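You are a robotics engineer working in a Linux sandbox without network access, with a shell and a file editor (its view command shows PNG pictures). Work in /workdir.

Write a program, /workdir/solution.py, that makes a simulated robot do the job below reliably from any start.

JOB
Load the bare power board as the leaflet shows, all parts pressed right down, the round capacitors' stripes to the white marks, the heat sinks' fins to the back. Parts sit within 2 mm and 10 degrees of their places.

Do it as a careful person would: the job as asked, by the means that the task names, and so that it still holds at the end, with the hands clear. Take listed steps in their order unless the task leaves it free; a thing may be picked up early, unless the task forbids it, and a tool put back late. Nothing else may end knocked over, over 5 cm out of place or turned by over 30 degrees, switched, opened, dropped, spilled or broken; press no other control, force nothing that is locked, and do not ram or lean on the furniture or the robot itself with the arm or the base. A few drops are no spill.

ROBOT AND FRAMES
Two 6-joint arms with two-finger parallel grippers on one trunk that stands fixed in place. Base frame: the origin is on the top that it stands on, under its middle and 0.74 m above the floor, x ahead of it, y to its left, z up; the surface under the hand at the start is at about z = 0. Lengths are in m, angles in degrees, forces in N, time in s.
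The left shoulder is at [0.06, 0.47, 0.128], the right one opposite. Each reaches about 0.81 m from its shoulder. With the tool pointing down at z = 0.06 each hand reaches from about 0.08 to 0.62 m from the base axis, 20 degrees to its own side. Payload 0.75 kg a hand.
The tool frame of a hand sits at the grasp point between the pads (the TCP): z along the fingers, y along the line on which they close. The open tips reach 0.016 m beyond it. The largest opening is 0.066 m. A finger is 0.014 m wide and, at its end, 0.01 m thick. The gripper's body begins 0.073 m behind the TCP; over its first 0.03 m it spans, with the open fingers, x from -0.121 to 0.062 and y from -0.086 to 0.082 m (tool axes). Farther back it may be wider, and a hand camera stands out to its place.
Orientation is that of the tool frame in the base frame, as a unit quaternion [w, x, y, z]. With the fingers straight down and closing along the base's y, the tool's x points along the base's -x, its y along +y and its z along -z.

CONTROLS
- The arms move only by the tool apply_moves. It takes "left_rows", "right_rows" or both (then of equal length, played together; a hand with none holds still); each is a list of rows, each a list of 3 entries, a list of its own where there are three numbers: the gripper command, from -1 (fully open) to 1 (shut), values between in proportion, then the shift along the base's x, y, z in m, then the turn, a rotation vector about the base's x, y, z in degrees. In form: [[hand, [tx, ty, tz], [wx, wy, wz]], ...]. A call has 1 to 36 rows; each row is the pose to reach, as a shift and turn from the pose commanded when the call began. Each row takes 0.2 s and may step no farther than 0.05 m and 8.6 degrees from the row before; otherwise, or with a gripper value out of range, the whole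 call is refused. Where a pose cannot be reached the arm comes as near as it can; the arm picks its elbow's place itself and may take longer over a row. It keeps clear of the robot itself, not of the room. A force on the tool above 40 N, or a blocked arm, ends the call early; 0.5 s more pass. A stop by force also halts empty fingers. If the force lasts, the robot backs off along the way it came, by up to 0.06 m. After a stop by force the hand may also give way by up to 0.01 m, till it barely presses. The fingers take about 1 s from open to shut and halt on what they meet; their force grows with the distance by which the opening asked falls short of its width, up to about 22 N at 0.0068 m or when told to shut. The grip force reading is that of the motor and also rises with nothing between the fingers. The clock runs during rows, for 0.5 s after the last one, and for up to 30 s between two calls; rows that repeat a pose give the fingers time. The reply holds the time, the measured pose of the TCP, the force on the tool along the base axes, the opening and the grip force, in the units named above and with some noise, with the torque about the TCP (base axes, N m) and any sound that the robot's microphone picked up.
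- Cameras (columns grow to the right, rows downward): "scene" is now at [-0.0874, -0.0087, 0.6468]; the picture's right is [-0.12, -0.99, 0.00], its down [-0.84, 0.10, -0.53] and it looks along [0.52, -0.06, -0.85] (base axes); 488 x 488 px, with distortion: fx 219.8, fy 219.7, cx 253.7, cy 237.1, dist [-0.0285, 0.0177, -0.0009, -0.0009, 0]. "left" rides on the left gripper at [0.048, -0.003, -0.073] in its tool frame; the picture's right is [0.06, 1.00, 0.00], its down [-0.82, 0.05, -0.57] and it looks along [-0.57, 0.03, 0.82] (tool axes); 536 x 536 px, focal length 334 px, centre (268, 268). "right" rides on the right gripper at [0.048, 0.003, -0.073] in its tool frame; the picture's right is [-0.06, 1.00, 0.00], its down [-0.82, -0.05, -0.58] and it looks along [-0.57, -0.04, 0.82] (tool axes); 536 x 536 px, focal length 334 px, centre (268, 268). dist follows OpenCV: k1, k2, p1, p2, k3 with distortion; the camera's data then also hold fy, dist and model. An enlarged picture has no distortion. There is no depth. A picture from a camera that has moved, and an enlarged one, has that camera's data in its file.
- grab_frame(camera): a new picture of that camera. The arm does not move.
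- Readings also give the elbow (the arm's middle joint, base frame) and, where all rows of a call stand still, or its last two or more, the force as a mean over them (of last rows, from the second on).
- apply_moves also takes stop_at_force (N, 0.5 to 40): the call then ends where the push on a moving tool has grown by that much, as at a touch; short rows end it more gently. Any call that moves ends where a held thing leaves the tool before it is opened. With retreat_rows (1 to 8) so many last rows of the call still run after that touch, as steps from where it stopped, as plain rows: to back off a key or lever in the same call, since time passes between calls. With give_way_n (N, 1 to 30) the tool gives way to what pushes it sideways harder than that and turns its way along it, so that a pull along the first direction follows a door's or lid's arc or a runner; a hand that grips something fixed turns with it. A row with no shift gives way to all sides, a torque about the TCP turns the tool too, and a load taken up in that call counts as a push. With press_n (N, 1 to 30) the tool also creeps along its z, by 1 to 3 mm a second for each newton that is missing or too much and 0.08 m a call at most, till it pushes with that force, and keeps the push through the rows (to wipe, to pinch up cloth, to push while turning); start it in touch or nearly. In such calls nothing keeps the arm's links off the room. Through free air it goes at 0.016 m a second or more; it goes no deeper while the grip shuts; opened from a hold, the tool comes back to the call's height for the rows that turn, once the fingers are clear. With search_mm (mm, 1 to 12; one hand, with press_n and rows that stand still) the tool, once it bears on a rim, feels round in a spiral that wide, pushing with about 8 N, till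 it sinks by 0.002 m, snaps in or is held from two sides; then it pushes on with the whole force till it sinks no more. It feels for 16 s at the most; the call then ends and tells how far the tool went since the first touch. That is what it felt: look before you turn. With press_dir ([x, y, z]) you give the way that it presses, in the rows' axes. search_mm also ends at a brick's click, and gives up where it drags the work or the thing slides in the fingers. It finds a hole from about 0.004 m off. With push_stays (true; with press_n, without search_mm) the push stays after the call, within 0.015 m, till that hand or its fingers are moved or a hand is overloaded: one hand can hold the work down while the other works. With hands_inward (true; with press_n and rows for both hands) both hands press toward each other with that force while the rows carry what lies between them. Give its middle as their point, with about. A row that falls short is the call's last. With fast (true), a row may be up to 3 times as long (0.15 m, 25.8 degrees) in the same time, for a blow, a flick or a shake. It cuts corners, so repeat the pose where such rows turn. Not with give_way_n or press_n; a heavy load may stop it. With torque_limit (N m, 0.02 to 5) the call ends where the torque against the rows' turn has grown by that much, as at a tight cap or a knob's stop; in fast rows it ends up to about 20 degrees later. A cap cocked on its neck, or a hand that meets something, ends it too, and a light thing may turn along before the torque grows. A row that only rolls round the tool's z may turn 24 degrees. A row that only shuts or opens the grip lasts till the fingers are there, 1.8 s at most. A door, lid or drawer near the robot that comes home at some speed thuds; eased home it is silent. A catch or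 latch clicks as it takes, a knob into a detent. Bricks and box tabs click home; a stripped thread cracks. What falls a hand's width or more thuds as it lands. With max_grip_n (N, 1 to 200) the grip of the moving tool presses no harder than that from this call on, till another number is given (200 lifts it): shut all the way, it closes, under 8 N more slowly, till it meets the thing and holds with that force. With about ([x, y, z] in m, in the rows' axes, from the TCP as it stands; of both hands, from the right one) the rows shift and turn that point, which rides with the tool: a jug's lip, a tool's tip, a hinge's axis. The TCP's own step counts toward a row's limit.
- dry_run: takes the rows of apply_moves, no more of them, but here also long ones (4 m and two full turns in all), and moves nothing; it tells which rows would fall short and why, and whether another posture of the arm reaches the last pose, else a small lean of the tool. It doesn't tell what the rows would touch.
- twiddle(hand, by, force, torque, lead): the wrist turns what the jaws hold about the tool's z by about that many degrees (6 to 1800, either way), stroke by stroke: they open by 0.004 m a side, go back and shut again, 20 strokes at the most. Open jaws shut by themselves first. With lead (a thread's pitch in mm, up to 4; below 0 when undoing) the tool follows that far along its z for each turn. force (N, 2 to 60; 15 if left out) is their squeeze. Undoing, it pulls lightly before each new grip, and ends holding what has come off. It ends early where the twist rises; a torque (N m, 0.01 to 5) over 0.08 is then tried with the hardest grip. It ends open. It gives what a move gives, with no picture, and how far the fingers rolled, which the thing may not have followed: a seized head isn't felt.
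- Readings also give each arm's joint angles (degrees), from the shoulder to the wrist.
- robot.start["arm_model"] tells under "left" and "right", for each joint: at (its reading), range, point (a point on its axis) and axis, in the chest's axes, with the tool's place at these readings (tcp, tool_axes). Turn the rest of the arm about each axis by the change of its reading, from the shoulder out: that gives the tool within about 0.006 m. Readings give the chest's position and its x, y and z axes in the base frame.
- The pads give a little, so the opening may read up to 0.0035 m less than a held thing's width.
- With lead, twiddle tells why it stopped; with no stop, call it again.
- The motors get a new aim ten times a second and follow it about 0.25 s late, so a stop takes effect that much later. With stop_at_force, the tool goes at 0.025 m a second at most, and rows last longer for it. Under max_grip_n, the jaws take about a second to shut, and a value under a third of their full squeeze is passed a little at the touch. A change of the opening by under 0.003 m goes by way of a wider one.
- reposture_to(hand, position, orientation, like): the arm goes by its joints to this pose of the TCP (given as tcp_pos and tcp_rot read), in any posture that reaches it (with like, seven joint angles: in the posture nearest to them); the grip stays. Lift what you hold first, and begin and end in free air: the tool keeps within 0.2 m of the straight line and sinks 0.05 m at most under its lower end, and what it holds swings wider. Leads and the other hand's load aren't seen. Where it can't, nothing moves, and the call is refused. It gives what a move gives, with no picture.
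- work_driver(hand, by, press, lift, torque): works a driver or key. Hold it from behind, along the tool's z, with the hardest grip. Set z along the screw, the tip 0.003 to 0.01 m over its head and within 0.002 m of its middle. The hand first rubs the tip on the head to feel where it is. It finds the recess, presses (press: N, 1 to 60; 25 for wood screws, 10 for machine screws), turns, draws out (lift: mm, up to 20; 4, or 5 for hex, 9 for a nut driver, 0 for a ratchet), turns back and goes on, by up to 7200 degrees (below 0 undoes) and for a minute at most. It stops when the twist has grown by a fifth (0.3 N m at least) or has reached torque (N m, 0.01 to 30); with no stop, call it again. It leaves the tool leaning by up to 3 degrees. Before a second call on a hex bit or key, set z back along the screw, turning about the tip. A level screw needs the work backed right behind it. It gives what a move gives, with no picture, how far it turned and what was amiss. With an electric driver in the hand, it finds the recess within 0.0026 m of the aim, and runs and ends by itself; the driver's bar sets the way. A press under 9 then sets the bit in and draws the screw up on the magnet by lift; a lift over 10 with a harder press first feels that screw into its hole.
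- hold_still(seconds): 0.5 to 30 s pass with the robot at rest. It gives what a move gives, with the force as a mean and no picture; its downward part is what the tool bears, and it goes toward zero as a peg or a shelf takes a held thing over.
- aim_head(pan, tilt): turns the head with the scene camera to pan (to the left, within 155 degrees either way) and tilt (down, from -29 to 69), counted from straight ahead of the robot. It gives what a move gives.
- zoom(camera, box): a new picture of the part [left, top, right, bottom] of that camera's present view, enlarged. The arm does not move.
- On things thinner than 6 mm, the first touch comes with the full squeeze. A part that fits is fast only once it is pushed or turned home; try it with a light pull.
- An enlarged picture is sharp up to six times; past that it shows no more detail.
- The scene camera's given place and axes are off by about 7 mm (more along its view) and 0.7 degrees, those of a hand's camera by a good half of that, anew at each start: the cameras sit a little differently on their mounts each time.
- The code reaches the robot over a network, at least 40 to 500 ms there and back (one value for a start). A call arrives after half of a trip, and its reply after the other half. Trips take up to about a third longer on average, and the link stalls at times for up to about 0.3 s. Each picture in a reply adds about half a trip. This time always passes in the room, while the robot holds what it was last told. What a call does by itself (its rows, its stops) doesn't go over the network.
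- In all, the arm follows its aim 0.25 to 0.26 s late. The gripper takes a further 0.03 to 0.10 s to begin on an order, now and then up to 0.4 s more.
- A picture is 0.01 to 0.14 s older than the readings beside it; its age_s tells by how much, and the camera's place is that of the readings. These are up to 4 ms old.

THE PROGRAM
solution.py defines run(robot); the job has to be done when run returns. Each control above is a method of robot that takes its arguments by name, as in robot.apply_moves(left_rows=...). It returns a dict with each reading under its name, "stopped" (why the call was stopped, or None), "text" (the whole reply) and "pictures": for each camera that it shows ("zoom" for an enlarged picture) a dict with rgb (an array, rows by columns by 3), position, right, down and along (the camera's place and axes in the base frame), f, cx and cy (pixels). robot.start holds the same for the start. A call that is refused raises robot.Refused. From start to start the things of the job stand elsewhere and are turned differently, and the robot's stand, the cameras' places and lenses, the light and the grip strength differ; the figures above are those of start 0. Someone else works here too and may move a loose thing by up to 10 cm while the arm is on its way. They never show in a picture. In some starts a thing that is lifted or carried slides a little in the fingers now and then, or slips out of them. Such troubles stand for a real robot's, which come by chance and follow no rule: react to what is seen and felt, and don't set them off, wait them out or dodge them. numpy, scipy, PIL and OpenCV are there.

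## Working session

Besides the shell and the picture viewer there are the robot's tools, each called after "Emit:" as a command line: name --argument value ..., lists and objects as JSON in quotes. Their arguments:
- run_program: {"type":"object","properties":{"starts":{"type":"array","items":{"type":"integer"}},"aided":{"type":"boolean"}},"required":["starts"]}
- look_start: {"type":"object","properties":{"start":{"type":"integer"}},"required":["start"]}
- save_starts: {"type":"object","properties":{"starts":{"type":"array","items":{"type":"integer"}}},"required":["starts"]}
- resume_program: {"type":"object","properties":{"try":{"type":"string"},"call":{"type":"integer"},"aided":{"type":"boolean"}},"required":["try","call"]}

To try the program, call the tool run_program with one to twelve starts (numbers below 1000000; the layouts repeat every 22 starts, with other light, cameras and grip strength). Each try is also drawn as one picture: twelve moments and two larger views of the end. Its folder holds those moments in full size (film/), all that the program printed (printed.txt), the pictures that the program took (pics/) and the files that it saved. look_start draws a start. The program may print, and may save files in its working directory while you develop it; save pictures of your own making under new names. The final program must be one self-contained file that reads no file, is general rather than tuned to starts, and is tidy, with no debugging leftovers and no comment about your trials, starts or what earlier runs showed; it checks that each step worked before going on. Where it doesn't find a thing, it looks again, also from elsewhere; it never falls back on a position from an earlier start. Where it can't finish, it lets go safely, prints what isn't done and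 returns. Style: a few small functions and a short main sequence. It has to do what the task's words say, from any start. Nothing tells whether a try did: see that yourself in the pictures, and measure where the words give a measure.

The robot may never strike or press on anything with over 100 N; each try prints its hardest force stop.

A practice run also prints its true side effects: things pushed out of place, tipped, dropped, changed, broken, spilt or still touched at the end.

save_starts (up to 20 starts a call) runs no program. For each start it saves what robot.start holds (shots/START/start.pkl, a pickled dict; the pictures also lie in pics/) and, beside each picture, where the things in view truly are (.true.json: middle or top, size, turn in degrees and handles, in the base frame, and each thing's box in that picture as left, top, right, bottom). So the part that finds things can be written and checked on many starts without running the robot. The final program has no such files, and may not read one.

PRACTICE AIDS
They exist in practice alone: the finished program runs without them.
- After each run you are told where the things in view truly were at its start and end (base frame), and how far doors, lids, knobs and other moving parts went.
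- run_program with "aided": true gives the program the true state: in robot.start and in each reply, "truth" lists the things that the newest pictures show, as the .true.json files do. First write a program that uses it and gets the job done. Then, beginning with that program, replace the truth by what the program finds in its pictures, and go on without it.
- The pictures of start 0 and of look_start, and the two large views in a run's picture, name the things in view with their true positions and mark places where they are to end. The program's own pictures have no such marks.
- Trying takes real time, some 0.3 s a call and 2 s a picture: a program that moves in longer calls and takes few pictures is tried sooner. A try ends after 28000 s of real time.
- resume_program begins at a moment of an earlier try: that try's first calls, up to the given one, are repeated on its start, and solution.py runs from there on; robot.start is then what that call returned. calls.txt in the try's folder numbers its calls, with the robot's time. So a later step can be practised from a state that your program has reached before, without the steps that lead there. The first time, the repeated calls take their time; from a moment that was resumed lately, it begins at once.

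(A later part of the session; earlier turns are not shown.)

```bash
cd /workdir; sed -n '/checkpoint/,/RESULT fuse False/p' runs/027_start24/log.txt | sed '/RESULT fuse False/q' | grep -v -E "spot|overview" | cut -c1-170 | awk '/truth/{gsub(/ +/," "); printf " %s",$0; next} {printf "\n%s",$0}' | cut -c1-230 | head -90; grep "spot fuse" runs/027_start24/log.txt | awk '$5>10' | cut -c1-70
```

```text
102 350 checkpoint ==== filled 0 loose 22 cpu 246 rss 221 wall 19:47
104 364 first fuse 37 0.78 at (504.9 99.5 11.0) moved (-0.1 0.5 -0.7) (11.1 4.2 6.1)
106 372 examine fuse 69 0.73 at (505.9 99.0 9.1) moved (1.0 -0.5 -1.9) (-75.8 -14.8 162.3)
106 372 room fuse (505.9 99.0 9.1)(67.6 71.9 72.1)
109 385 again fuse 35 0.74 at (505.6 99.1 9.1) moved (-0.3 0.1 0.0) (-0.0 -0.0 0.0)
112 389 reached (-0.6 -0.8 0.4) (-5.9 5.4 -0.7)
113 391 pinch fuse 0.10 6.30 (0.9 1.1 -0.9)(-0.2 0.3 -0.1)
the fingers missed the fuse; trying again
113 391 checkpoint ==== filled 0 loose 22 cpu 255 rss 221 wall 19:48
117 397 first fuse 18 0.55 at (519.6 112.3 8.4) moved (14.0 13.2 -0.7) (-129.9 -5.5 119.0)
119 406 examine fuse 17 0.45 at (519.7 115.1 10.9) moved (0.1 2.8 2.5) (140.2 0.8 -111.1)
121 411 first fuse 6 0.46 at (218.7 43.2 22.2) moved (1.0 -2.2 0.2) (-160.4 55.0 -9.8)
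123 414 first fuse 4 0.50 at (222.3 67.3 22.9) moved (3.7 -1.0 0.8) (-8.6 16.8 104.6)
147 451 first fuse 6 0.46 at (223.5 69.0 21.5) moved (-0.6 -2.5 1.0) (59.0 122.0 -65.6)
149 454 first fuse 5 0.47 at (221.7 45.2 21.4) moved (-2.3 -2.9 1.1) (49.7 44.9 105.0)
167 480 first fuse 17 0.58 at (260.3 -100.9 43.9) moved (-13.2 5.9 0.2) (-63.0 72.8 -68.4)
169 484 examine fuse 15 0.49 at (259.8 -99.0 36.5) moved (-0.5 1.9 -7.4) (0.0 177.4 5.6)
187 511 first fuse 11 0.47 at (527.4 -261.1 9.8) moved (0.6 0.2 -0.4) (-49.6 116.8 67.5)
194 521 first fuse 0 0.37 at (176.8 353.5 4.4) moved (10.9 10.1 -2.9) (44.4 -83.5 -17.5)
202 533 first fuse 13 0.50 at (227.0 -294.3 22.1) moved (-5.8 8.1 1.5) (-117.9 -47.0 1.5)
215 552 first fuse 6 0.44 at (194.1 526.7 9.0) moved (1.5 6.0 -1.0) (-14.1 50.4 22.8)
246 599 first fuse 1 0.39 at (208.3 420.4 16.7) moved (-3.4 -14.4 1.9) (108.7 33.3 16.6)
268 630 first fuse 10 0.46 at (268.7 -410.6 14.5) moved (14.0 1.4 3.8) (-112.8 -19.9 -16.1)
278 647 first fuse 4 0.40 at (134.1 -544.1 5.1) moved (-0.3 0.0 -0.0) (-126.0 -127.0 5.9)
no fuse was found; trying again
280 651 checkpoint ==== filled 0 loose 19 cpu 378 rss 231 wall 19:56
301 683 first fuse 9 0.64 at (412.5 112.9 50.3) moved (-0.2 -0.4 -0.5) (-2.2 0.5 -0.9)
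303 688 examine fuse -21 0.40 at (420.7 108.9 47.6) moved (8.2 -4.0 -2.6) (16.5 -97.2 67.9)
305 693 first fuse 3 0.41 at (227.0 42.2 21.5) moved (1.2 -3.3 -0.6) (24.1 -169.8 25.7)
307 696 first fuse 3 0.40 at (226.5 66.1 21.8) moved (0.5 -2.4 -0.4) (-56.6 -159.5 19.6)
322 718 first fuse -3 0.32 at (483.3 305.9 13.4) moved (-1.9 14.0 2.3) (-29.0 19.1 -171.8)
334 737 first fuse 7 0.43 at (317.9 189.8 9.1) moved (14.1 -0.4 -1.2) (-1.2 -178.7 8.1)
344 754 first fuse 33 0.73 at (456.7 29.0 8.7) moved (-0.8 -0.7 0.4) (107.0 10.7 121.3)
347 763 examine fuse -10 0.39 at (456.7 29.0 8.9) moved (-0.0 0.1 0.2) (0.5 0.1 0.1)
360 782 first fuse 17 0.54 at (510.0 299.9 9.1) moved (0.3 1.2 -1.6) (7.9 -13.1 -2.4)
362 787 examine fuse 29 0.52 at (509.9 299.7 9.8) moved (-0.1 -0.2 0.7) (-95.3 140.7 20.5)
370 800 first fuse 26 0.64 at (526.4 -174.3 16.5) moved (-3.2 11.8 2.6) (64.2 66.4 -150.7)
372 805 examine fuse 32 0.53 at (531.4 -166.8 10.0) moved (5.0 7.4 -6.4) (-18.1 -36.0 -24.4)
372 805 room fuse (531.4 -166.8 10.0)(67.3 -71.2 -69.3)
374 809 first output header 25 0.53 at (517.2 -177.3 12.8) moved (-7.0 12.1 -5.0) (-34.4 -7.5 -29.5)
376 814 examine output header -11 0.33 at (517.9 -176.1 11.9) moved (0.8 1.2 -0.9) (-129.5 29.1 118.8)  truth (528.0 -254.0 5.0) minus belief (10.1 -77.9 -6.9) yaw -167.0 tilt 90
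there is no room to grasp the fuse; trying again
376 814 checkpoint ==== filled 0 loose 19 cpu 465 rss 231 wall 20:02
378 820 first fuse 25 0.62 at (532.9 -171.8 8.2) moved (1.5 -5.0 -1.8) (-100.9 8.7 -132.5)
380 827 examine fuse 19 0.46 at (531.3 -173.6 11.6) moved (-1.6 -1.7 3.4) (-8.5 5.3 -3.1)
389 841 first fuse 26 0.64 at (404.1 -129.6 14.1) moved (-14.6 -0.4 -0.3) (150.1 -0.6 2.3)
391 846 examine fuse 43 0.59 at (402.4 -129.6 6.8) moved (-1.7 0.0 -7.4) (156.7 -0.6 0.3)
391 846 room fuse (402.4 -129.6 6.8)(90.0 0.0 -0.5)
there is no room to grasp the fuse; trying again
391 846 checkpoint ==== filled 0 loose 19 cpu 482 rss 231 wall 20:03
393 852 first fuse 21 0.61 at (404.8 -128.6 7.3) moved (2.4 0.9 0.6) (-3.0 -13.4 178.6)
395 859 examine fuse 34 0.65 at (403.5 -130.4 11.1) moved (-1.3 -1.7 3.8) (6.1 2.2 1.2)
395 859 room fuse (403.5 -130.4 11.1)(0.5 127.2 127.2)
397 867 again fuse 25 0.63 at (405.9 -131.1 9.8) moved (2.4 -0.7 -1.3) (-0.0 -0.0 0.0)
399 870 reached (-0.5 -0.3 -0.2) (-4.9 -4.2 2.1)
400 871 pinch fuse 0.00 6.30 (-0.2 0.4 -0.9)(0.1 -0.2 0.3)
the fingers missed the fuse; trying again
400 871 checkpoint ==== filled 0 loose 19 cpu 488 rss 231 wall 20:03
404 879 first fuse 5 0.40 at (405.5 -130.7 9.9) moved (-0.4 0.3 0.1) (179.9 -1.4 1.5)
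427 917 first fuse 2 0.37 at (457.9 33.6 12.1) moved (1.6 4.2 -2.2) (73.1 -73.1 -124.8)
436 931 first fuse 19 0.58 at (530.3 -264.0 6.5) moved (0.3 -0.4 -0.4) (22.1 85.1 -133.9)
439 942 examine fuse 12 0.42 at (531.1 -266.0 7.1) moved (0.8 -2.0 0.7) (44.3 -107.9 -74.3)
458 971 first fuse 12 0.49 at (227.5 -304.3 31.3) moved (-4.0 -7.2 5.1) (-41.1 144.2 -3.7)
476 1001 first fuse 7 0.49 at (223.6 45.1 21.8) moved (-0.1 -3.6 1.7) (-24.2 -81.6 -155.3)
478 1004 first fuse 6 0.47 at (223.8 69.4 22.3) moved (-1.5 -2.9 1.1) (-163.1 -53.3 9.4)
502 1038 first fuse 8 0.48 at (242.7 -295.9 19.1) moved (6.7 2.7 1.4) (-53.0 26.0 121.6)
529 1077 first fuse 22 0.60 at (530.6 170.0 15.1) moved (-0.6 -11.6 4.0) (-109.0 -0.1 -138.0)
531 1083 examine fuse 34 0.54 at (534.6 169.1 7.2) moved (4.0 -0.9 -7.8) (0.3 6.6 0.2)
531 1083 room fuse (534.6 169.1 7.2)(69.5 -69.2 -69.7)
533 1088 first mains header 69 0.83 at (485.2 158.1 12.3) moved (-0.4 -0.6 -0.2) (-89.5 -155.1 -0.7)
535 1094 examine mains header 136 0.81 at (485.8 158.3 11.3) moved (0.6 0.2 -1.0) (1.1 0.2 0.5)  truth (481.0 159.0 12.0) minus belief (-4.8 0.7 0.7) yaw -29.0 tilt 90
537 1102 again mains header 75 0.87 at (485.7 158.0 11.4) moved (-0.1 -0.3 0.1) (0.1 0.2 0.1)  truth (481.0 159.0 12.0) minus belief (-4.7 1.0 0.6) yaw -29.0 tilt 90
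539 1105 reached (-0.5 -0.4 0.2) (1.9 -1.3 2.8)
540 1106 pinch mains header 15.30 16.00 (0.4 0.8 -0.5)(-0.0 -0.1 -0.0)
542 1108 inspect mains header 59 0.82 at (-0.6 -0.1 14.7) moved (-1.0 -0.1 1.8) (0.3 -2.4 0.8)
548 1121 first fuse 11 0.48 at (534.8 176.2 2.9) moved (0.1 7.0 -4.3) (0.6 83.9 0.1)
599 1200 first fuse 10 0.47 at (531.7 216.2 15.1) moved (-13.8 1.9 -7.4) (2.4 86.1 103.4)
617 1228 first fuse 3 0.40 at (209.1 549.1 -0.2) moved (7.9 12.7 -3.6) (96.2 -73.3 -120.6)
628 1245 first fuse 14 0.51 at (246.0 -299.8 23.3) moved (1.0 1.5 -1.8) (3.3 174.8 28.4)
658 1295 first fuse 21 0.59 at (261.5 -16.6 49.7) moved (3.7 10.3 9.1) (-78.5 48.8 137.1)
660 1301 examine fuse 7 0.39 at (254.7 -19.6 44.9) moved (-6.8 -3.0 -4.8) (-13.8 35.3 6.0)
691 1351 first fuse 13 0.49 at (237.9 -300.2 25.7) moved (-13.6 -7.3 -1.5) (-41.5 45.1 -92.9)
no fuse was found; trying again
RESULT fuse False 1378 1028
48 110 spot fuse 35 0.74 at (506.8 99.0 8.4) moved (0.0 0.0 0.0) (0.0 
53 137 spot fuse cover 35 0.77 at (215.0 167.6 10.9) moved (0.0 0.0 -0
200 529 spot fuse 16 0.53 at (230.0 -302.5 11.3) moved (0.0 0.0 -0.0) 
276 639 spot fuse 11 0.48 at (133.9 -544.0 3.8) moved (-0.0 -0.0 -0.0)
332 728 spot fuse 16 0.53 at (303.8 190.2 10.2) moved (0.0 0.0 -0.0) (
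342 746 spot fuse 26 0.65 at (457.6 29.7 8.1) moved (-0.0 0.0 0.0) (0.
357 777 spot fuse 29 0.67 at (509.5 298.6 10.9) moved (0.0 0.0 -0.0) (
368 796 spot fuse 18 0.56 at (530.2 -185.3 12.9) moved (0.0 0.0 0.0) (
386 831 spot fuse 27 0.65 at (418.1 -129.2 10.5) moved (-0.0 0.0 -0.0)
425 898 spot fuse 24 0.63 at (456.4 31.7 11.9) moved (0.0 -0.0 -0.0) (
456 967 spot fuse 15 0.52 at (222.6 -300.0 13.6) moved (0.0 0.0 -0.0) 
500 1034 spot fuse 14 0.55 at (245.6 -302.9 3.1) moved (0.0 -0.0 0.0) 
524 1063 spot fuse 19 0.58 at (528.4 183.6 14.2) moved (0.0 0.0 -0.0) 
563 1124 spot fuse 26 0.66 at (456.4 31.1 8.2) moved (0.0 0.0 0.0) (-0
595 1192 spot fuse 24 0.61 at (552.3 201.0 12.4) moved (0.0 0.0 -0.0) 
625 1239 spot fuse 11 0.47 at (243.6 -308.0 12.0) moved (-0.0 0.0 0.0)
677 1328 spot fuse 11 0.51 at (233.9 -300.4 12.6) moved (-0.0 0.0 -0.0
```

```bash
cd /workdir/dev; python3 show.py 300 4 027s24:106 027s24:109 027s24:117 027s24:119 027s24:360 027s24:344 027s8:108 027s8:186 027s8:189; for s in 0 1 3 26 6 7 10 11 12; do echo "== $s"; sed -n '/checkpoint/,/RESULT fuse/p' ../runs/027_start$s/log.txt | sed '/RESULT fuse/q' | grep -E "examine|pick|room|reached|pinch|trying|RESULT|pass " | cut -c1-120 | head -24; done
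```

```text
== 0
108 400 examine fuse 56 0.67 at (391.0 -306.9 18.8) moved (-0.6 -0.4 2.0) (-0.2 -11.0 -3.0)
108 400 pick fuse 5.27 right (0.0 1.0 -0.0) (0.0 -0.0 -1.0) (0.0 -1.0 0.0) (-0.0 4.3 0.0)
112 413 reached (-0.4 0.9 -0.5) (0.9 0.8 3.8)
113 415 pinch fuse 5.20 6.30 (0.3 -0.2 -0.6)(-0.0 0.2 0.2)
RESULT fuse True 457 76
== 1
112 380 examine fuse 62 0.69 at (482.7 37.1 11.9) moved (-2.0 1.9 2.8) (6.8 -2.7 3.4)
112 380 room fuse (482.7 37.1 11.9)(89.4 12.0 12.4)
117 393 reached (-0.7 0.4 -0.7) (-8.4 7.9 0.8)
118 394 pinch fuse 0.10 6.30 (1.0 -0.6 1.7)(0.1 0.0 -0.1)
the fingers missed the fuse; trying again
136 430 examine fuse 70 0.74 at (468.1 92.9 11.0) moved (0.4 -0.3 -0.7) (-49.4 -11.9 4.7)
136 430 pick fuse 6.57 left (0.1 1.0 -0.0) (0.0 -0.0 -1.0) (-0.1 -1.0 0.0) (0.5 3.9 0.0)
140 438 reached (-0.4 0.5 -0.3) (0.8 -1.5 3.6)
141 440 pinch fuse 5.40 6.30 (1.3 -1.1 1.3)(0.1 -0.0 -0.2)
RESULT fuse True 475 110
== 3
117 474 examine fuse 67 0.73 at (486.9 98.6 10.3) moved (-0.2 -0.1 -0.7) (174.8 -12.9 -7.8)
117 474 pick fuse 6.00 left (-0.0 1.0 0.0) (0.0 -0.0 -1.0) (0.0 -1.0 0.0) (-0.0 4.3 0.0)
122 485 reached (-0.0 -0.4 0.2) (5.0 -4.3 6.6)
123 486 pinch fuse 5.30 6.30 (0.1 0.5 -0.9)(0.3 -0.0 0.1)
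RESULT fuse True 526 98
== 26
107 380 examine fuse 35 0.54 at (171.1 190.3 2.3) moved (-0.7 -1.0 -4.7) (-12.7 6.4 4.6)
107 380 room fuse (171.1 190.3 2.3)(80.8 -51.2 -59.3)
113 394 reached (0.1 -0.5 -1.9) (-1.5 1.1 16.9)
114 395 pinch fuse 28.30 6.30 (0.0 -0.9 1.3)(0.3 -0.2 -0.1)
124 412 examine fuse 65 0.72 at (212.2 35.7 10.2) moved (0.2 0.0 -0.5) (-5.4 -4.5 -2.7)
124 412 pick fuse 5.42 left (0.0 1.0 0.0) (0.0 0.0 1.0) (0.0 -1.0 0.0) (0.0 4.2 -0.0)
128 422 reached (-0.8 -0.3 0.3) (0.2 -1.0 8.5)
129 424 pinch fuse 5.40 6.30 (1.3 0.3 -1.0)(-0.0 0.4 -0.2)
RESULT fuse True 484 117
== 6
112 354 examine fuse 59 0.68 at (105.2 -237.7 3.5) moved (0.0 -0.2 2.6) (-88.2 -149.6 -7.8)
112 354 pick fuse 5.44 right (0.0 1.0 0.0) (0.0 0.0 1.0) (0.0 -1.0 0.0) (0.0 4.2 -0.0)
117 363 reached (0.6 0.0 -0.7) (0.0 0.4 3.3)
118 364 pinch fuse 5.20 6.30 (-1.7 0.9 -1.3)(0.1 -0.2 0.3)
RESULT fuse True 395 62
== 7
111 431 examine fuse 57 0.67 at (121.4 16.0 3.7) moved (0.4 0.7 1.5) (48.4 -91.3 -144.5)
111 431 pick fuse 5.64 left (-0.0 1.0 0.0) (0.0 -0.0 -1.0) (0.0 -1.0 0.0) (-0.0 4.3 0.0)
118 442 reached (0.1 -0.9 -0.4) (0.2 -5.9 0.2)
119 443 pinch fuse 5.20 6.30 (-0.1 1.5 0.3)(-0.1 -0.1 -0.1)
RESULT fuse True 475 60
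== 10
111 359 examine fuse 58 0.68 at (236.6 216.9 16.8) moved (0.3 0.3 -0.7) (3.8 3.3 176.8)
111 359 pick fuse 5.04 left (0.1 1.0 -0.0) (0.0 -0.0 -1.0) (-0.1 -1.0 0.0) (0.5 3.9 0.0)
117 372 reached (-1.0 1.0 -1.0) (0.3 -1.8 4.3)
118 373 pinch fuse 5.60 6.30 (0.9 -1.1 0.3)(0.1 0.2 -0.1)
RESULT fuse True 404 56
== 11
140 455 examine fuse 37 0.56 at (534.7 162.2 8.6) moved (3.9 -8.9 -4.3) (4.3 54.9 1.6)
140 455 room fuse (534.7 162.2 8.6)(69.2 69.6 70.1)
there is no room to grasp the fuse; trying again
144 466 examine fuse 11 0.42 at (538.3 144.3 16.8) moved (2.8 -4.6 11.1) (147.5 13.7 -88.1)
242 616 examine fuse 33 0.53 at (43.8 361.9 12.8) moved (8.7 -2.5 2.5) (167.9 -13.8 20.8)
242 616 room fuse (43.8 361.9 12.8)(90.0 -0.2 0.8)
there is no room to grasp the fuse; trying again
246 627 examine fuse 8 0.39 at (50.1 363.0 18.9) moved (-0.3 0.8 6.3) (7.0 41.4 -174.4)
250 636 examine fuse 50 0.63 at (110.8 344.4 3.4) moved (-0.1 -0.3 0.9) (130.9 98.0 -47.3)
250 636 room fuse (110.8 344.4 3.4)(49.1 93.4 92.7)
254 644 reached (-0.1 0.4 0.1) (0.9 -1.1 3.1)
255 645 pinch fuse 5.10 6.30 (0.4 -0.4 -1.1)(-0.0 -0.2 -0.2)
271 681 examine fuse 20 0.46 at (74.6 365.0 3.8) moved (-3.3 3.1 -10.2) (-167.9 -2.8 0.3)
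313 752 examine fuse 40 0.58 at (534.0 298.5 8.2) moved (2.7 -8.1 -5.4) (38.4 -29.7 -167.7)
313 752 room fuse (534.0 298.5 8.2)(69.1 69.6 69.7)
the fuse has moved; trying again
320 769 examine fuse 56 0.68 at (265.8 -149.9 20.1) moved (1.0 0.8 3.2) (2.0 172.1 13.6)
320 769 room fuse (265.8 -149.9 20.1)(69.3 -69.1 -68.8)
324 781 reached (0.3 -0.1 -0.3) (0.3 1.5 2.9)
325 782 pinch fuse 5.20 6.30 (-0.6 -0.4 -1.1)(-0.0 0.0 0.0)
335 800 examine fuse 54 0.66 at (221.6 -20.7 11.6) moved (0.3 0.2 1.3) (114.1 111.5 -1.5)
335 800 pick fuse 7.53 left (-0.0 1.0 0.0) (0.0 0.0 1.0) (0.1 -1.0 0.0) (-0.5 3.9 -0.0)
339 811 reached (-1.0 -0.4 -0.4) (0.0 -0.8 2.8)
340 812 pinch fuse 5.00 6.30 (1.5 0.2 -0.6)(0.1 0.4 -0.1)
== 12
112 382 examine fuse 14 0.43 at (478.3 226.0 9.3) moved (-0.9 -6.2 1.8) (-77.3 -38.0 -145.6)
116 393 examine fuse 70 0.75 at (47.2 190.9 1.9) moved (-0.6 -0.4 -1.3) (-5.6 -0.1 -0.1)
116 393 pick fuse 5.25 left (-0.0 1.0 -0.0) (0.0 -0.0 -1.0) (0.0 -1.0 0.0) (-0.0 4.3 0.0)
120 402 reached (-0.1 -0.4 -0.8) (-0.2 1.6 7.9)
121 404 pinch fuse 5.40 6.30 (0.0 -0.0 -0.0)(-0.0 -0.0 0.1)
RESULT fuse True 434 70
```

View /tmp/m.png

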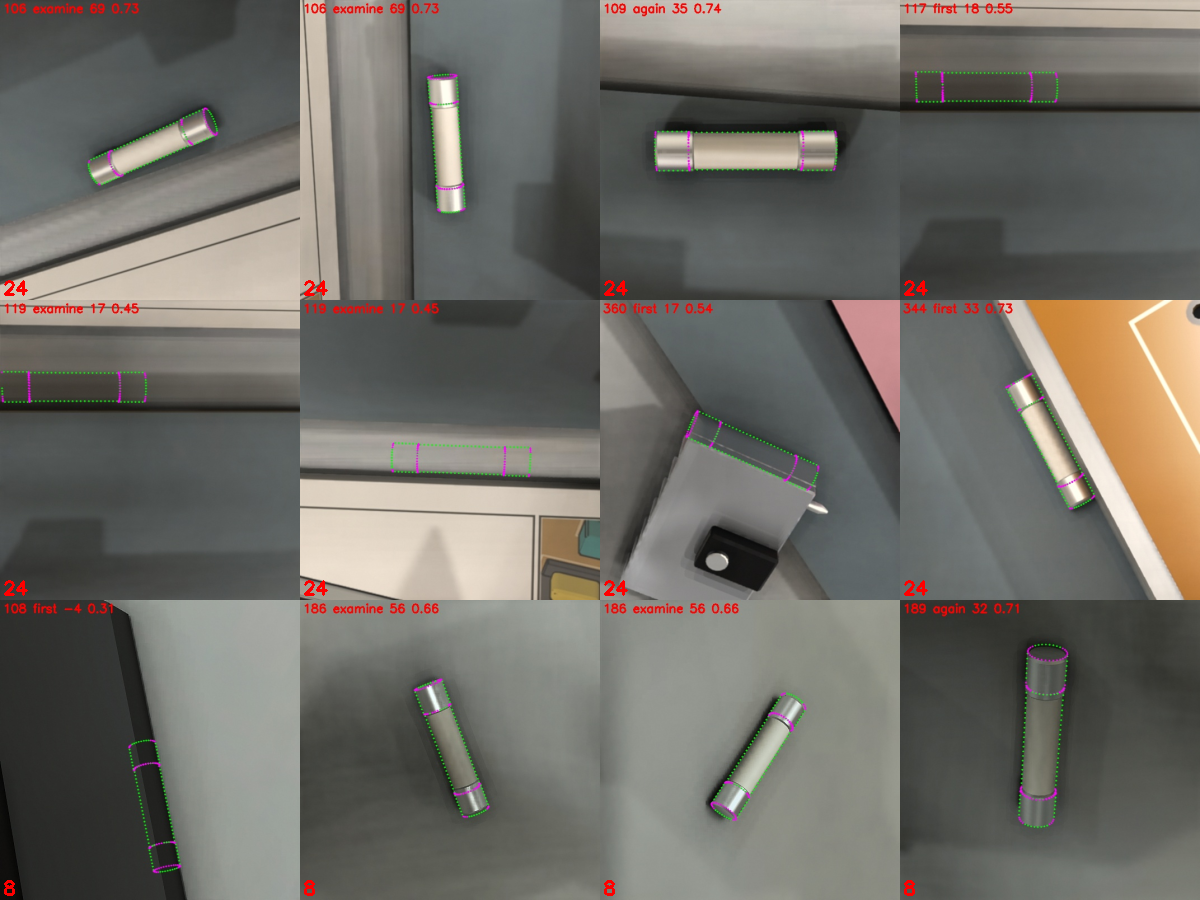

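```bash
cd /workdir; ls runs/027_start3/film runs/027_start8/film | head -40; python3 - <<'E'
import cv2,glob,numpy as np
a=sorted(glob.glob('/workdir/runs/027_start3/film/*.png')); b=sorted(glob.glob('/workdir/runs/028_start8/film/*.png'))
ims=[cv2.resize(cv2.imread(f),(600,600)) for f in (a[0],a[11],b[0],b[11])]
cv2.imwrite('/tmp/m.png',np.vstack([np.hstack(ims[:2]),np.hstack(ims[2:])]))
E
```

```text
runs/027_start3/film:
00_0s.png
01_66s.png
02_168s.png
03_297s.png
04_493s.png
05_769s.png
06_1248s.png
07_1547s.png
08_1904s.png
09_2347s.png
10_2900s.png
11_3521s.png

runs/027_start8/film:
00_0s.png
01_262s.png
02_1052s.png
03_1980s.png
04_3695s.png
05_5045s.png
06_7631s.png
07_10395s.png
08_13448s.png
09_15693s.png
10_18311s.png
11_21135s.png
```

View /tmp/m.png

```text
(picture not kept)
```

```bash
cd /workdir; f(){ awk -v a=$2 -v b=$3 '$1+0>0{p=($1>=a && $1<=b)} p' runs/027_start$1/log.txt | grep -v -E "overview|top press|spot .* -?[0-9] 0|spot .* -[0-9]+ 0" | cut -c1-125 | awk '/truth/{gsub(/ +/," "); printf " %s",$0; next} {printf "\n%s",$0}' | cut -c1-200; echo; }; echo == 0; f 0 138 612 | head -40; echo == 3; f 3 495 1045 | head -50; echo == 26; f 26 590 1100 | head -40; grep -h missed runs/027*/log.txt | grep -v fingers | cut -c1-150 | head -20
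```

```text
== 0

143 457 seated fuse 36 0.77 at (276.2 -29.3 43.1) moved (-0.2 -0.0 0.1) (-0.0 -0.1 0.0)
RESULT fuse True 457 76
143 457 checkpoint ==== filled 1 loose 22 cpu 269 rss 220 wall 19:54
366 720 first fuse cover 6 0.40 at (529.5 250.8 21.7) moved (-2.4 -15.3 0.8) (-128.3 50.3 -49.4)
no fuse cover was found; trying again
375 732 checkpoint ==== filled 1 loose 22 cpu 298 rss 230 wall 20:04
402 773 spot fuse cover 16 0.61 at (537.4 244.9 12.2) moved (0.0 0.0 0.0) (0.0 -0.0 -0.0)
404 778 first fuse cover 16 0.42 at (529.0 247.1 19.8) moved (-5.1 2.3 3.1) (3.5 -5.1 142.2)
no fuse cover was found; trying again
562 962 checkpoint ==== filled 1 loose 22 cpu 324 rss 230 wall 20:17
603 1031 spot fuse cover 53 0.60 at (537.0 246.7 13.3) moved (0.0 0.0 0.0) (-0.0 0.0 -0.0)
605 1036 first fuse cover 55 0.71 at (535.2 250.6 25.0) moved (0.2 0.6 3.9) (-69.3 -17.7 -9.7)
607 1042 examine fuse cover 70 0.58 at (536.3 243.8 24.6) moved (1.1 -6.8 -0.5) (9.4 -51.6 170.1)
607 1042 pick fuse cover 9.90 left (-0.1 -1.0 -0.0) (1.0 -0.0 0.0) (0.0 0.9 0.5) (-0.0 0.3 15.9)
609 1048 again fuse cover 54 0.68 at (536.3 242.7 24.5) moved (-0.0 -1.1 -0.0) (0.7 -2.3 0.4)
611 1052 reached (0.2 0.1 -0.8) (-6.7 3.5 3.1)
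612 1054 pinch fuse cover 0.10 39.00 (-1.2 -0.5 -0.1)(-0.0 -0.1 0.1)
the fingers missed the fuse cover; trying again
612 1054 checkpoint ==== filled 1 loose 23 cpu 340 rss 230 wall 20:20

== 3

495 1162 examine ring choke 90 0.54 at (447.6 -493.4 10.3) moved (-0.5 1.5 2.0) (-4.2 -3.2 -0.6)  truth (454.0 -492.0 11.0) minus belief (6.4 1.4 0.7) yaw 38.0 tilt 77
495 1162 pick ring choke 11.18 right (-0.2 1.0 0.1) (-1.0 0.0 0.0) (-0.0 -1.0 -0.0) (0.0 3.0 13.5)
497 1171 again ring choke 35 0.49 at (447.7 -493.4 10.3) moved (0.0 -0.0 0.0) (0.1 0.1 -0.1)  truth (454.0 -492.0 11.0) minus belief (6.3 1.4 0.7) yaw 38.0 tilt 77
the ring choke has moved; trying again
497 1171 checkpoint ==== filled 8 loose 17 cpu 461 rss 231 wall 20:21
500 1175 first ring choke 60 0.64 at (447.7 -494.0 8.4) moved (0.1 -0.6 -1.9) (-112.7 136.7 30.9)
502 1183 examine ring choke 89 0.54 at (446.9 -493.4 11.2) moved (-0.8 0.6 2.8) (112.9 -133.1 -41.4)  truth (454.0 -492.0 11.0) minus belief (7.1 1.4 -0.2) yaw 38.0 tilt 77
502 1183 pick ring choke 12.41 right (-0.2 1.0 0.2) (-1.0 0.0 0.0) (-0.0 -0.7 -0.7) (0.0 3.1 16.6)
504 1195 again ring choke 64 0.70 at (447.3 -493.5 11.6) moved (0.5 -0.1 0.5) (0.2 -0.2 -0.1)  truth (454.0 -492.0 11.0) minus belief (6.7 1.5 -0.6) yaw 38.0 tilt 77
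507 1200 reached (-0.1 0.8 -0.7) (-4.9 -0.6 2.1)
508 1202 pinch ring choke 22.90 23.90 (0.1 -1.1 0.5)(-0.3 0.2 -0.0)
510 1203 inspect ring choke 69 0.86 at (0.2 0.6 17.0) moved (0.1 0.6 2.2) (1.0 -0.3 1.4)
512 1214 print 383.22 0.91 (0.4 0.1 0.7)(0.1 0.0 0.0)
513 1214 inspect ring choke 65 0.83 at (0.1 0.6 17.1) moved (-0.1 0.1 0.1) (0.3 0.0 0.3)
518 1222 above (0.5 -0.3 7.0)(-0.0 -0.4 0.1) off 0.6 7.0 F (-0.9 -5.6 0.8) w 22.9
519 1223 down (-0.4 -0.1 3.5)(0.1 0.0 0.1) off 0.4 3.5 F (-0.2 1.8 2.7) w 22.9
520 1224 pushed (0.0 -0.4 2.9)(0.0 0.1 -0.1) off 0.4 2.9 F (1.0 -0.3 3.2) w 22.9
521 1226 pushed (-0.1 -0.6 2.8)(-0.4 0.2 0.0) off 0.6 2.8 F (0.5 3.1 8.9) w 22.9
522 1227 pushed (-0.1 -2.1 1.7)(-0.8 0.3 -0.1) off 2.1 1.7 F (-0.1 4.5 10.5) w 22.9
523 1228 pushed (-0.5 -3.3 0.6)(-1.2 0.6 -0.4) off 3.4 0.7 F (-0.5 1.8 11.3) w 22.9
524 1228 inspect ring choke 54 0.81 at (0.8 0.6 16.6) moved (0.7 -0.1 -0.5) (-0.2 7.4 -0.8)
524 1228 seen (1.2 -2.6 1.4)(6.1 -0.1 0.4) off 3.0 1.8 F (-0.5 1.8 11.3) w 22.9  truth (315.0 -89.0 53.0) minus belief (2.1 3.4 1.0) in seat (-2.3 -2.0 15.9) yaw -90.0 tilt 8
527 1233 seated ring choke -14 0.26 at (316.8 -91.4 54.3) moved (-0.1 -0.1 3.6) (-1.1 0.9 -0.1)  truth (298.0 -89.0 44.0) minus belief (-18.8 2.4 -10.3) yaw -90.0 tilt 93
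529 1235 first ring choke 61 0.77 at (315.7 -90.9 41.8) moved (-1.2 0.4 -8.9) (-13.7 -21.8 -2.8)
531 1241 examine ring choke 14 0.42 at (314.5 -90.8 44.8) moved (-1.3 0.1 3.0) (2.6 0.2 0.8)  truth (298.0 -89.0 44.0) minus belief (-16.5 1.8 -0.8) yaw -90.0 tilt 93
531 1241 off seat 5.49 -5.43
the ring choke has not stayed in its place; trying again
531 1241 checkpoint ==== filled 8 loose 16 cpu 483 rss 231 wall 20:24
547 1264 spot ring choke 31 0.67 at (282.1 -141.2 55.2) moved (-0.0 -0.0 -0.0) (-0.0 -0.0 0.0)
549 1269 first ring choke 36 0.71 at (285.4 -141.4 60.3) moved (3.5 -0.5 5.7) (2.2 3.8 -1.4)
551 1274 examine ring choke 20 0.48 at (284.8 -141.0 59.1) moved (-0.6 0.4 -1.2) (82.9 6.4 159.5)  truth (298.0 -89.0 44.0) minus belief (13.2 52.0 -15.1) yaw -90.0 tilt 93
557 1286 spot ring choke 33 0.56 at (279.5 125.7 15.8) moved (-0.0 0.0 -0.0) (-0.0 0.0 -0.0)
559 1292 first ring choke 34 0.59 at (279.7 126.4 21.9) moved (-0.1 0.2 0.7) (10.8 -38.0 174.6)
561 1301 examine ring choke 5 0.34 at (277.4 130.9 21.4) moved (-2.3 4.6 -0.5) (11.9 41.4 -163.0)  truth (298.0 -89.0 44.0) minus belief (20.6 -219.9 22.6) yaw -90.0 tilt 93
565 1310 spot ring choke 38 0.67 at (398.9 -69.5 55.8) moved (-0.0 -0.0 0.0) (-0.0 0.0 -0.0)
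567 1318 first ring choke 16 0.46 at (403.3 -84.9 54.0) moved (3.4 -14.3 -0.5) (-97.1 -16.1 146.6)
577 1325 spot ring choke 23 0.64 at (317.3 17.7 54.2) moved (-0.0 0.0 -0.0) (0.0 0.0 -0.0)
579 1325 spot ring choke 26 0.66 at (278.5 -31.0 46.2) moved (-0.0 0.0 -0.0) (0.0 0.0 0.0)
606 1389 spot ring choke 15 0.48 at (313.4 433.1 23.1) moved (0.0 -0.0 -0.0) (0.0 0.0 0.0)
608 1395 first ring choke 11 0.41 at (314.7 437.1 19.2) moved (0.2 1.2 0.7) (-5.8 -41.5 170.8)
640 1446 spot ring choke 10 0.43 at (322.6 48.0 50.5) moved (0.0 -0.0 -0.0) (-0.0 -0.0 -0.0)
643 1446 spot ring choke 12 0.51 at (364.6 45.4 49.6) moved (0.0 0.0 0.0) (-0.0 0.0 0.0)
649 1467 first ring choke -6 0.35 at (361.8 63.7 48.7) moved (-2.8 18.0 -0.6) (32.3 23.9 119.3)
651 1472 first ring choke -0 0.34 at (314.2 55.6 46.8) moved (-8.9 12.6 -7.8) (-53.8 -35.8 94.7)
658 1481 spot ring choke 19 0.60 at (299.8 104.4 22.7) moved (-0.0 0.0 -0.0) (-0.0 -0.0 -0.0)
659 1481 spot ring choke 16 0.51 at (273.7 110.6 20.2) moved (-0.0 -0.0 -0.0) (0.0 0.0 -0.0)
663 1490 first ring choke 28 0.54 at (281.4 118.4 32.3) moved (-14.2 11.3 -3.9) (-11.1 -15.4 -86.1)
665 1497 examine ring choke -2 0.34 at (274.6 126.3 30.2) moved (-6.8 7.9 -2.1) (32.5 -24.9 -172.9)  truth (298.0 -89.0 44.0) minus belief (23.4 -215.3 13.8) yaw -90.0 tilt 93
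667 1504 first ring choke 32 0.57 at (273.4 126.9 29.2) moved (0.7 15.4 3.8) (40.4 -7.7 -76.4)
== 26

592 1203 first ring choke 51 0.74 at (418.9 84.2 60.6) moved (12.5 14.8 4.7) (15.0 -3.0 3.9)
594 1209 examine ring choke 54 0.59 at (418.8 84.2 61.1) moved (-0.2 0.0 0.5) (0.1 0.0 -0.0)  truth (196.0 -314.0 14.0) minus belief (-222.8 -398.2 -47.1) yaw 37.0 tilt 93
594 1209 pick ring choke 2.21 left (0.0 -0.3 1.0) (-0.0 -1.0 0.0) (-0.0 0.0 -1.0) (-0.0 0.0 12.5)
596 1215 again ring choke 22 0.54 at (418.4 86.1 60.4) moved (-0.4 2.0 -0.8) (0.3 -0.6 0.4)  truth (196.0 -314.0 14.0) minus belief (-222.4 -400.1 -46.4) yaw 37.0 tilt 93
599 1219 reached (1.0 0.1 0.5) (0.1 -0.7 1.5)
600 1220 pinch ring choke 0.00 11.60 (-1.3 0.3 -0.9)(-0.2 -0.2 0.2)
the fingers missed the ring choke; trying again
600 1220 checkpoint ==== filled 8 loose 15 cpu 507 rss 228 wall 20:09
605 1225 spot ring choke 18 0.50 at (347.0 122.6 49.6) moved (-0.0 0.0 -0.0) (0.0 -0.0 0.0)
606 1225 spot ring choke 20 0.51 at (415.9 151.3 59.6) moved (0.0 0.0 -0.0) (0.0 0.0 0.0)
609 1225 spot ring choke 15 0.48 at (416.4 78.0 58.1) moved (-0.0 -0.0 0.0) (0.0 -0.0 -0.0)
615 1225 spot ring choke 27 0.58 at (260.5 16.0 44.4) moved (0.0 -0.0 0.0) (-0.0 0.0 -0.0)
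618 1248 first ring choke 18 0.48 at (261.6 19.7 58.4) moved (-1.7 -4.1 3.8) (22.6 102.3 141.7)
620 1253 first ring choke 33 0.62 at (420.7 153.3 58.2) moved (2.8 3.1 3.7) (48.9 -28.7 -168.7)
622 1257 examine ring choke -23 0.29 at (420.4 154.4 59.6) moved (-0.2 1.1 1.4) (-2.3 0.1 -0.3)  truth (196.0 -314.0 14.0) minus belief (-224.4 -468.4 -45.6) yaw 37.0 tilt 93
624 1263 first ring choke 12 0.45 at (352.5 128.1 52.1) moved (6.0 3.4 -4.1) (-21.8 19.3 2.3)
628 1268 spot ring choke 13 0.45 at (373.0 111.6 48.7) moved (0.0 -0.0 0.0) (0.0 -0.0 0.0)
630 1268 spot ring choke 18 0.46 at (427.6 229.4 49.4) moved (0.0 0.0 -0.0) (0.0 -0.0 0.0)
631 1268 spot ring choke 11 0.43 at (426.2 120.3 54.0) moved (0.0 -0.0 0.0) (0.0 0.0 0.0)
634 1279 first ring choke -0 0.45 at (427.8 232.5 55.6) moved (0.0 2.3 -0.1) (6.9 -22.3 -178.0)
636 1284 first ring choke 16 0.45 at (375.0 114.2 55.6) moved (0.4 -1.3 0.6) (3.1 1.8 -0.9)
638 1288 first ring choke 21 0.50 at (426.5 108.9 61.7) moved (0.2 -12.2 6.3) (13.1 9.8 -3.6)
641 1292 spot ring choke 10 0.44 at (275.5 82.7 48.0) moved (0.0 0.0 -0.0) (-0.0 -0.0 -0.0)
642 1292 spot ring choke 10 0.42 at (327.3 168.5 52.1) moved (-0.0 0.0 -0.0) (0.0 0.0 0.0)
645 1292 spot ring choke 30 0.59 at (417.3 156.9 65.4) moved (0.0 -0.0 -0.0) (0.0 0.0 0.0)
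646 1292 spot ring choke 10 0.40 at (289.6 123.8 47.7) moved (-0.0 0.0 -0.0) (0.0 0.0 -0.0)
647 1292 spot ring choke 14 0.44 at (297.1 18.1 53.1) moved (0.0 -0.0 0.0) (0.0 -0.0 0.0)
652 1314 first ring choke 32 0.60 at (425.8 152.3 61.9) moved (5.8 -2.5 6.4) (17.4 -68.6 -157.2)
654 1320 examine ring choke -24 0.31 at (425.7 152.6 61.2) moved (-0.1 0.3 -0.7) (2.5 0.0 -0.2)  truth (196.0 -314.0 14.0) minus belief (-229.7 -466.6 -47.2) yaw 37.0 tilt 93
656 1326 first ring choke -7 0.41 at (281.9 4.7 52.2) moved (-14.9 -12.5 0.1) (-37.7 -65.2 -155.1)
658 1331 first ring choke 4 0.46 at (271.8 75.0 51.1) moved (-6.1 -10.9 -2.9) (37.4 -22.0 3.4)
660 1336 first ring choke 17 0.47 at (362.6 118.9 49.7) moved (-1.8 -10.7 -5.3) (39.6 -7.8 -0.3)
662 1341 first ring choke -4 0.40 at (147.6 301.7 19.8) moved (10.4 -7.9 1.3) (37.1 17.9 -170.6)
669 1351 spot ring choke 15 0.46 at (314.8 605.3 15.7) moved (0.0 0.0 0.0) (0.0 -0.0 -0.0)
671 1356 first ring choke 30 0.56 at (314.7 609.4 13.8) moved (0.1 4.6 -2.6) (31.9 82.2 -150.0)
673 1362 examine ring choke -9 0.33 at (316.1 610.0 11.7) moved (1.3 0.7 -2.1) (9.7 42.0 -174.3)  truth (196.0 -314.0 14.0) minus belief (-120.1 -924.0 2.3) yaw 37.0 tilt 93
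682 1380 spot ring choke 60 0.61 at (187.5 -313.0 10.1) moved (0.0 -0.0 0.0) (0.0 0.0 -0.0)
685 1385 spot ring choke 17 0.42 at (140.1 293.6 17.8) moved (0.0 0.0 -0.0) (0.0 0.0 0.0)
719 1432 spot ring choke 13 0.46 at (351.2 109.7 55.0) moved (-0.0 -0.0 0.0) (-0.0 -0.0 0.0)
379 968 missed left (0.4 -2.7 10.0) (-61.4 46.5 39.2 -4.2 89.5 -151.5) (-61.3 47.5 39.1 -4.2 90.1 -151.5)
331 758 missed right (-0.9 1.6 8.1) (68.7 42.3 46.0 -0.4 92.5 74.5) (68.6 42.6 47.0 -0.6 91.8 74.9)
174 533 missed left (13.3 -2.6 3.8) (-83.7 38.8 61.4 -5.2 73.4 46.7) (-85.1 38.7 62.3 -5.1 73.2 48.3)
197 622 missed right (39.6 -54.3 15.0) (60.3 6.1 111.6 23.4 77.5 -30.4) (78.4 13.7 100.5 9.0 76.3 -22.8)
202 633 missed right (41.1 -55.2 57.9) (65.4 9.4 98.2 14.6 94.5 -20.7) (78.4 13.7 100.5 9.0 76.3 -22.8)
375 978 missed left (-0.2 0.3 9.0) (-64.2 39.8 57.0 -9.6 38.3 -49.7) (-64.1 40.7 56.8 -9.7 38.5 -49.5)
812 1899 missed right (1.1 2.1 6.9) (45.9 33.5 62.0 -48.1 45.7 -111.0) (45.8 33.7 62.4 -47.6 46.2 -111.1)
872 2037 missed left (-0.4 0.6 -8.1) (-47.8 27.9 74.6 -17.8 75.5 61.0) (-47.9 27.2 74.1 -17.7 76.0 60.7)
```

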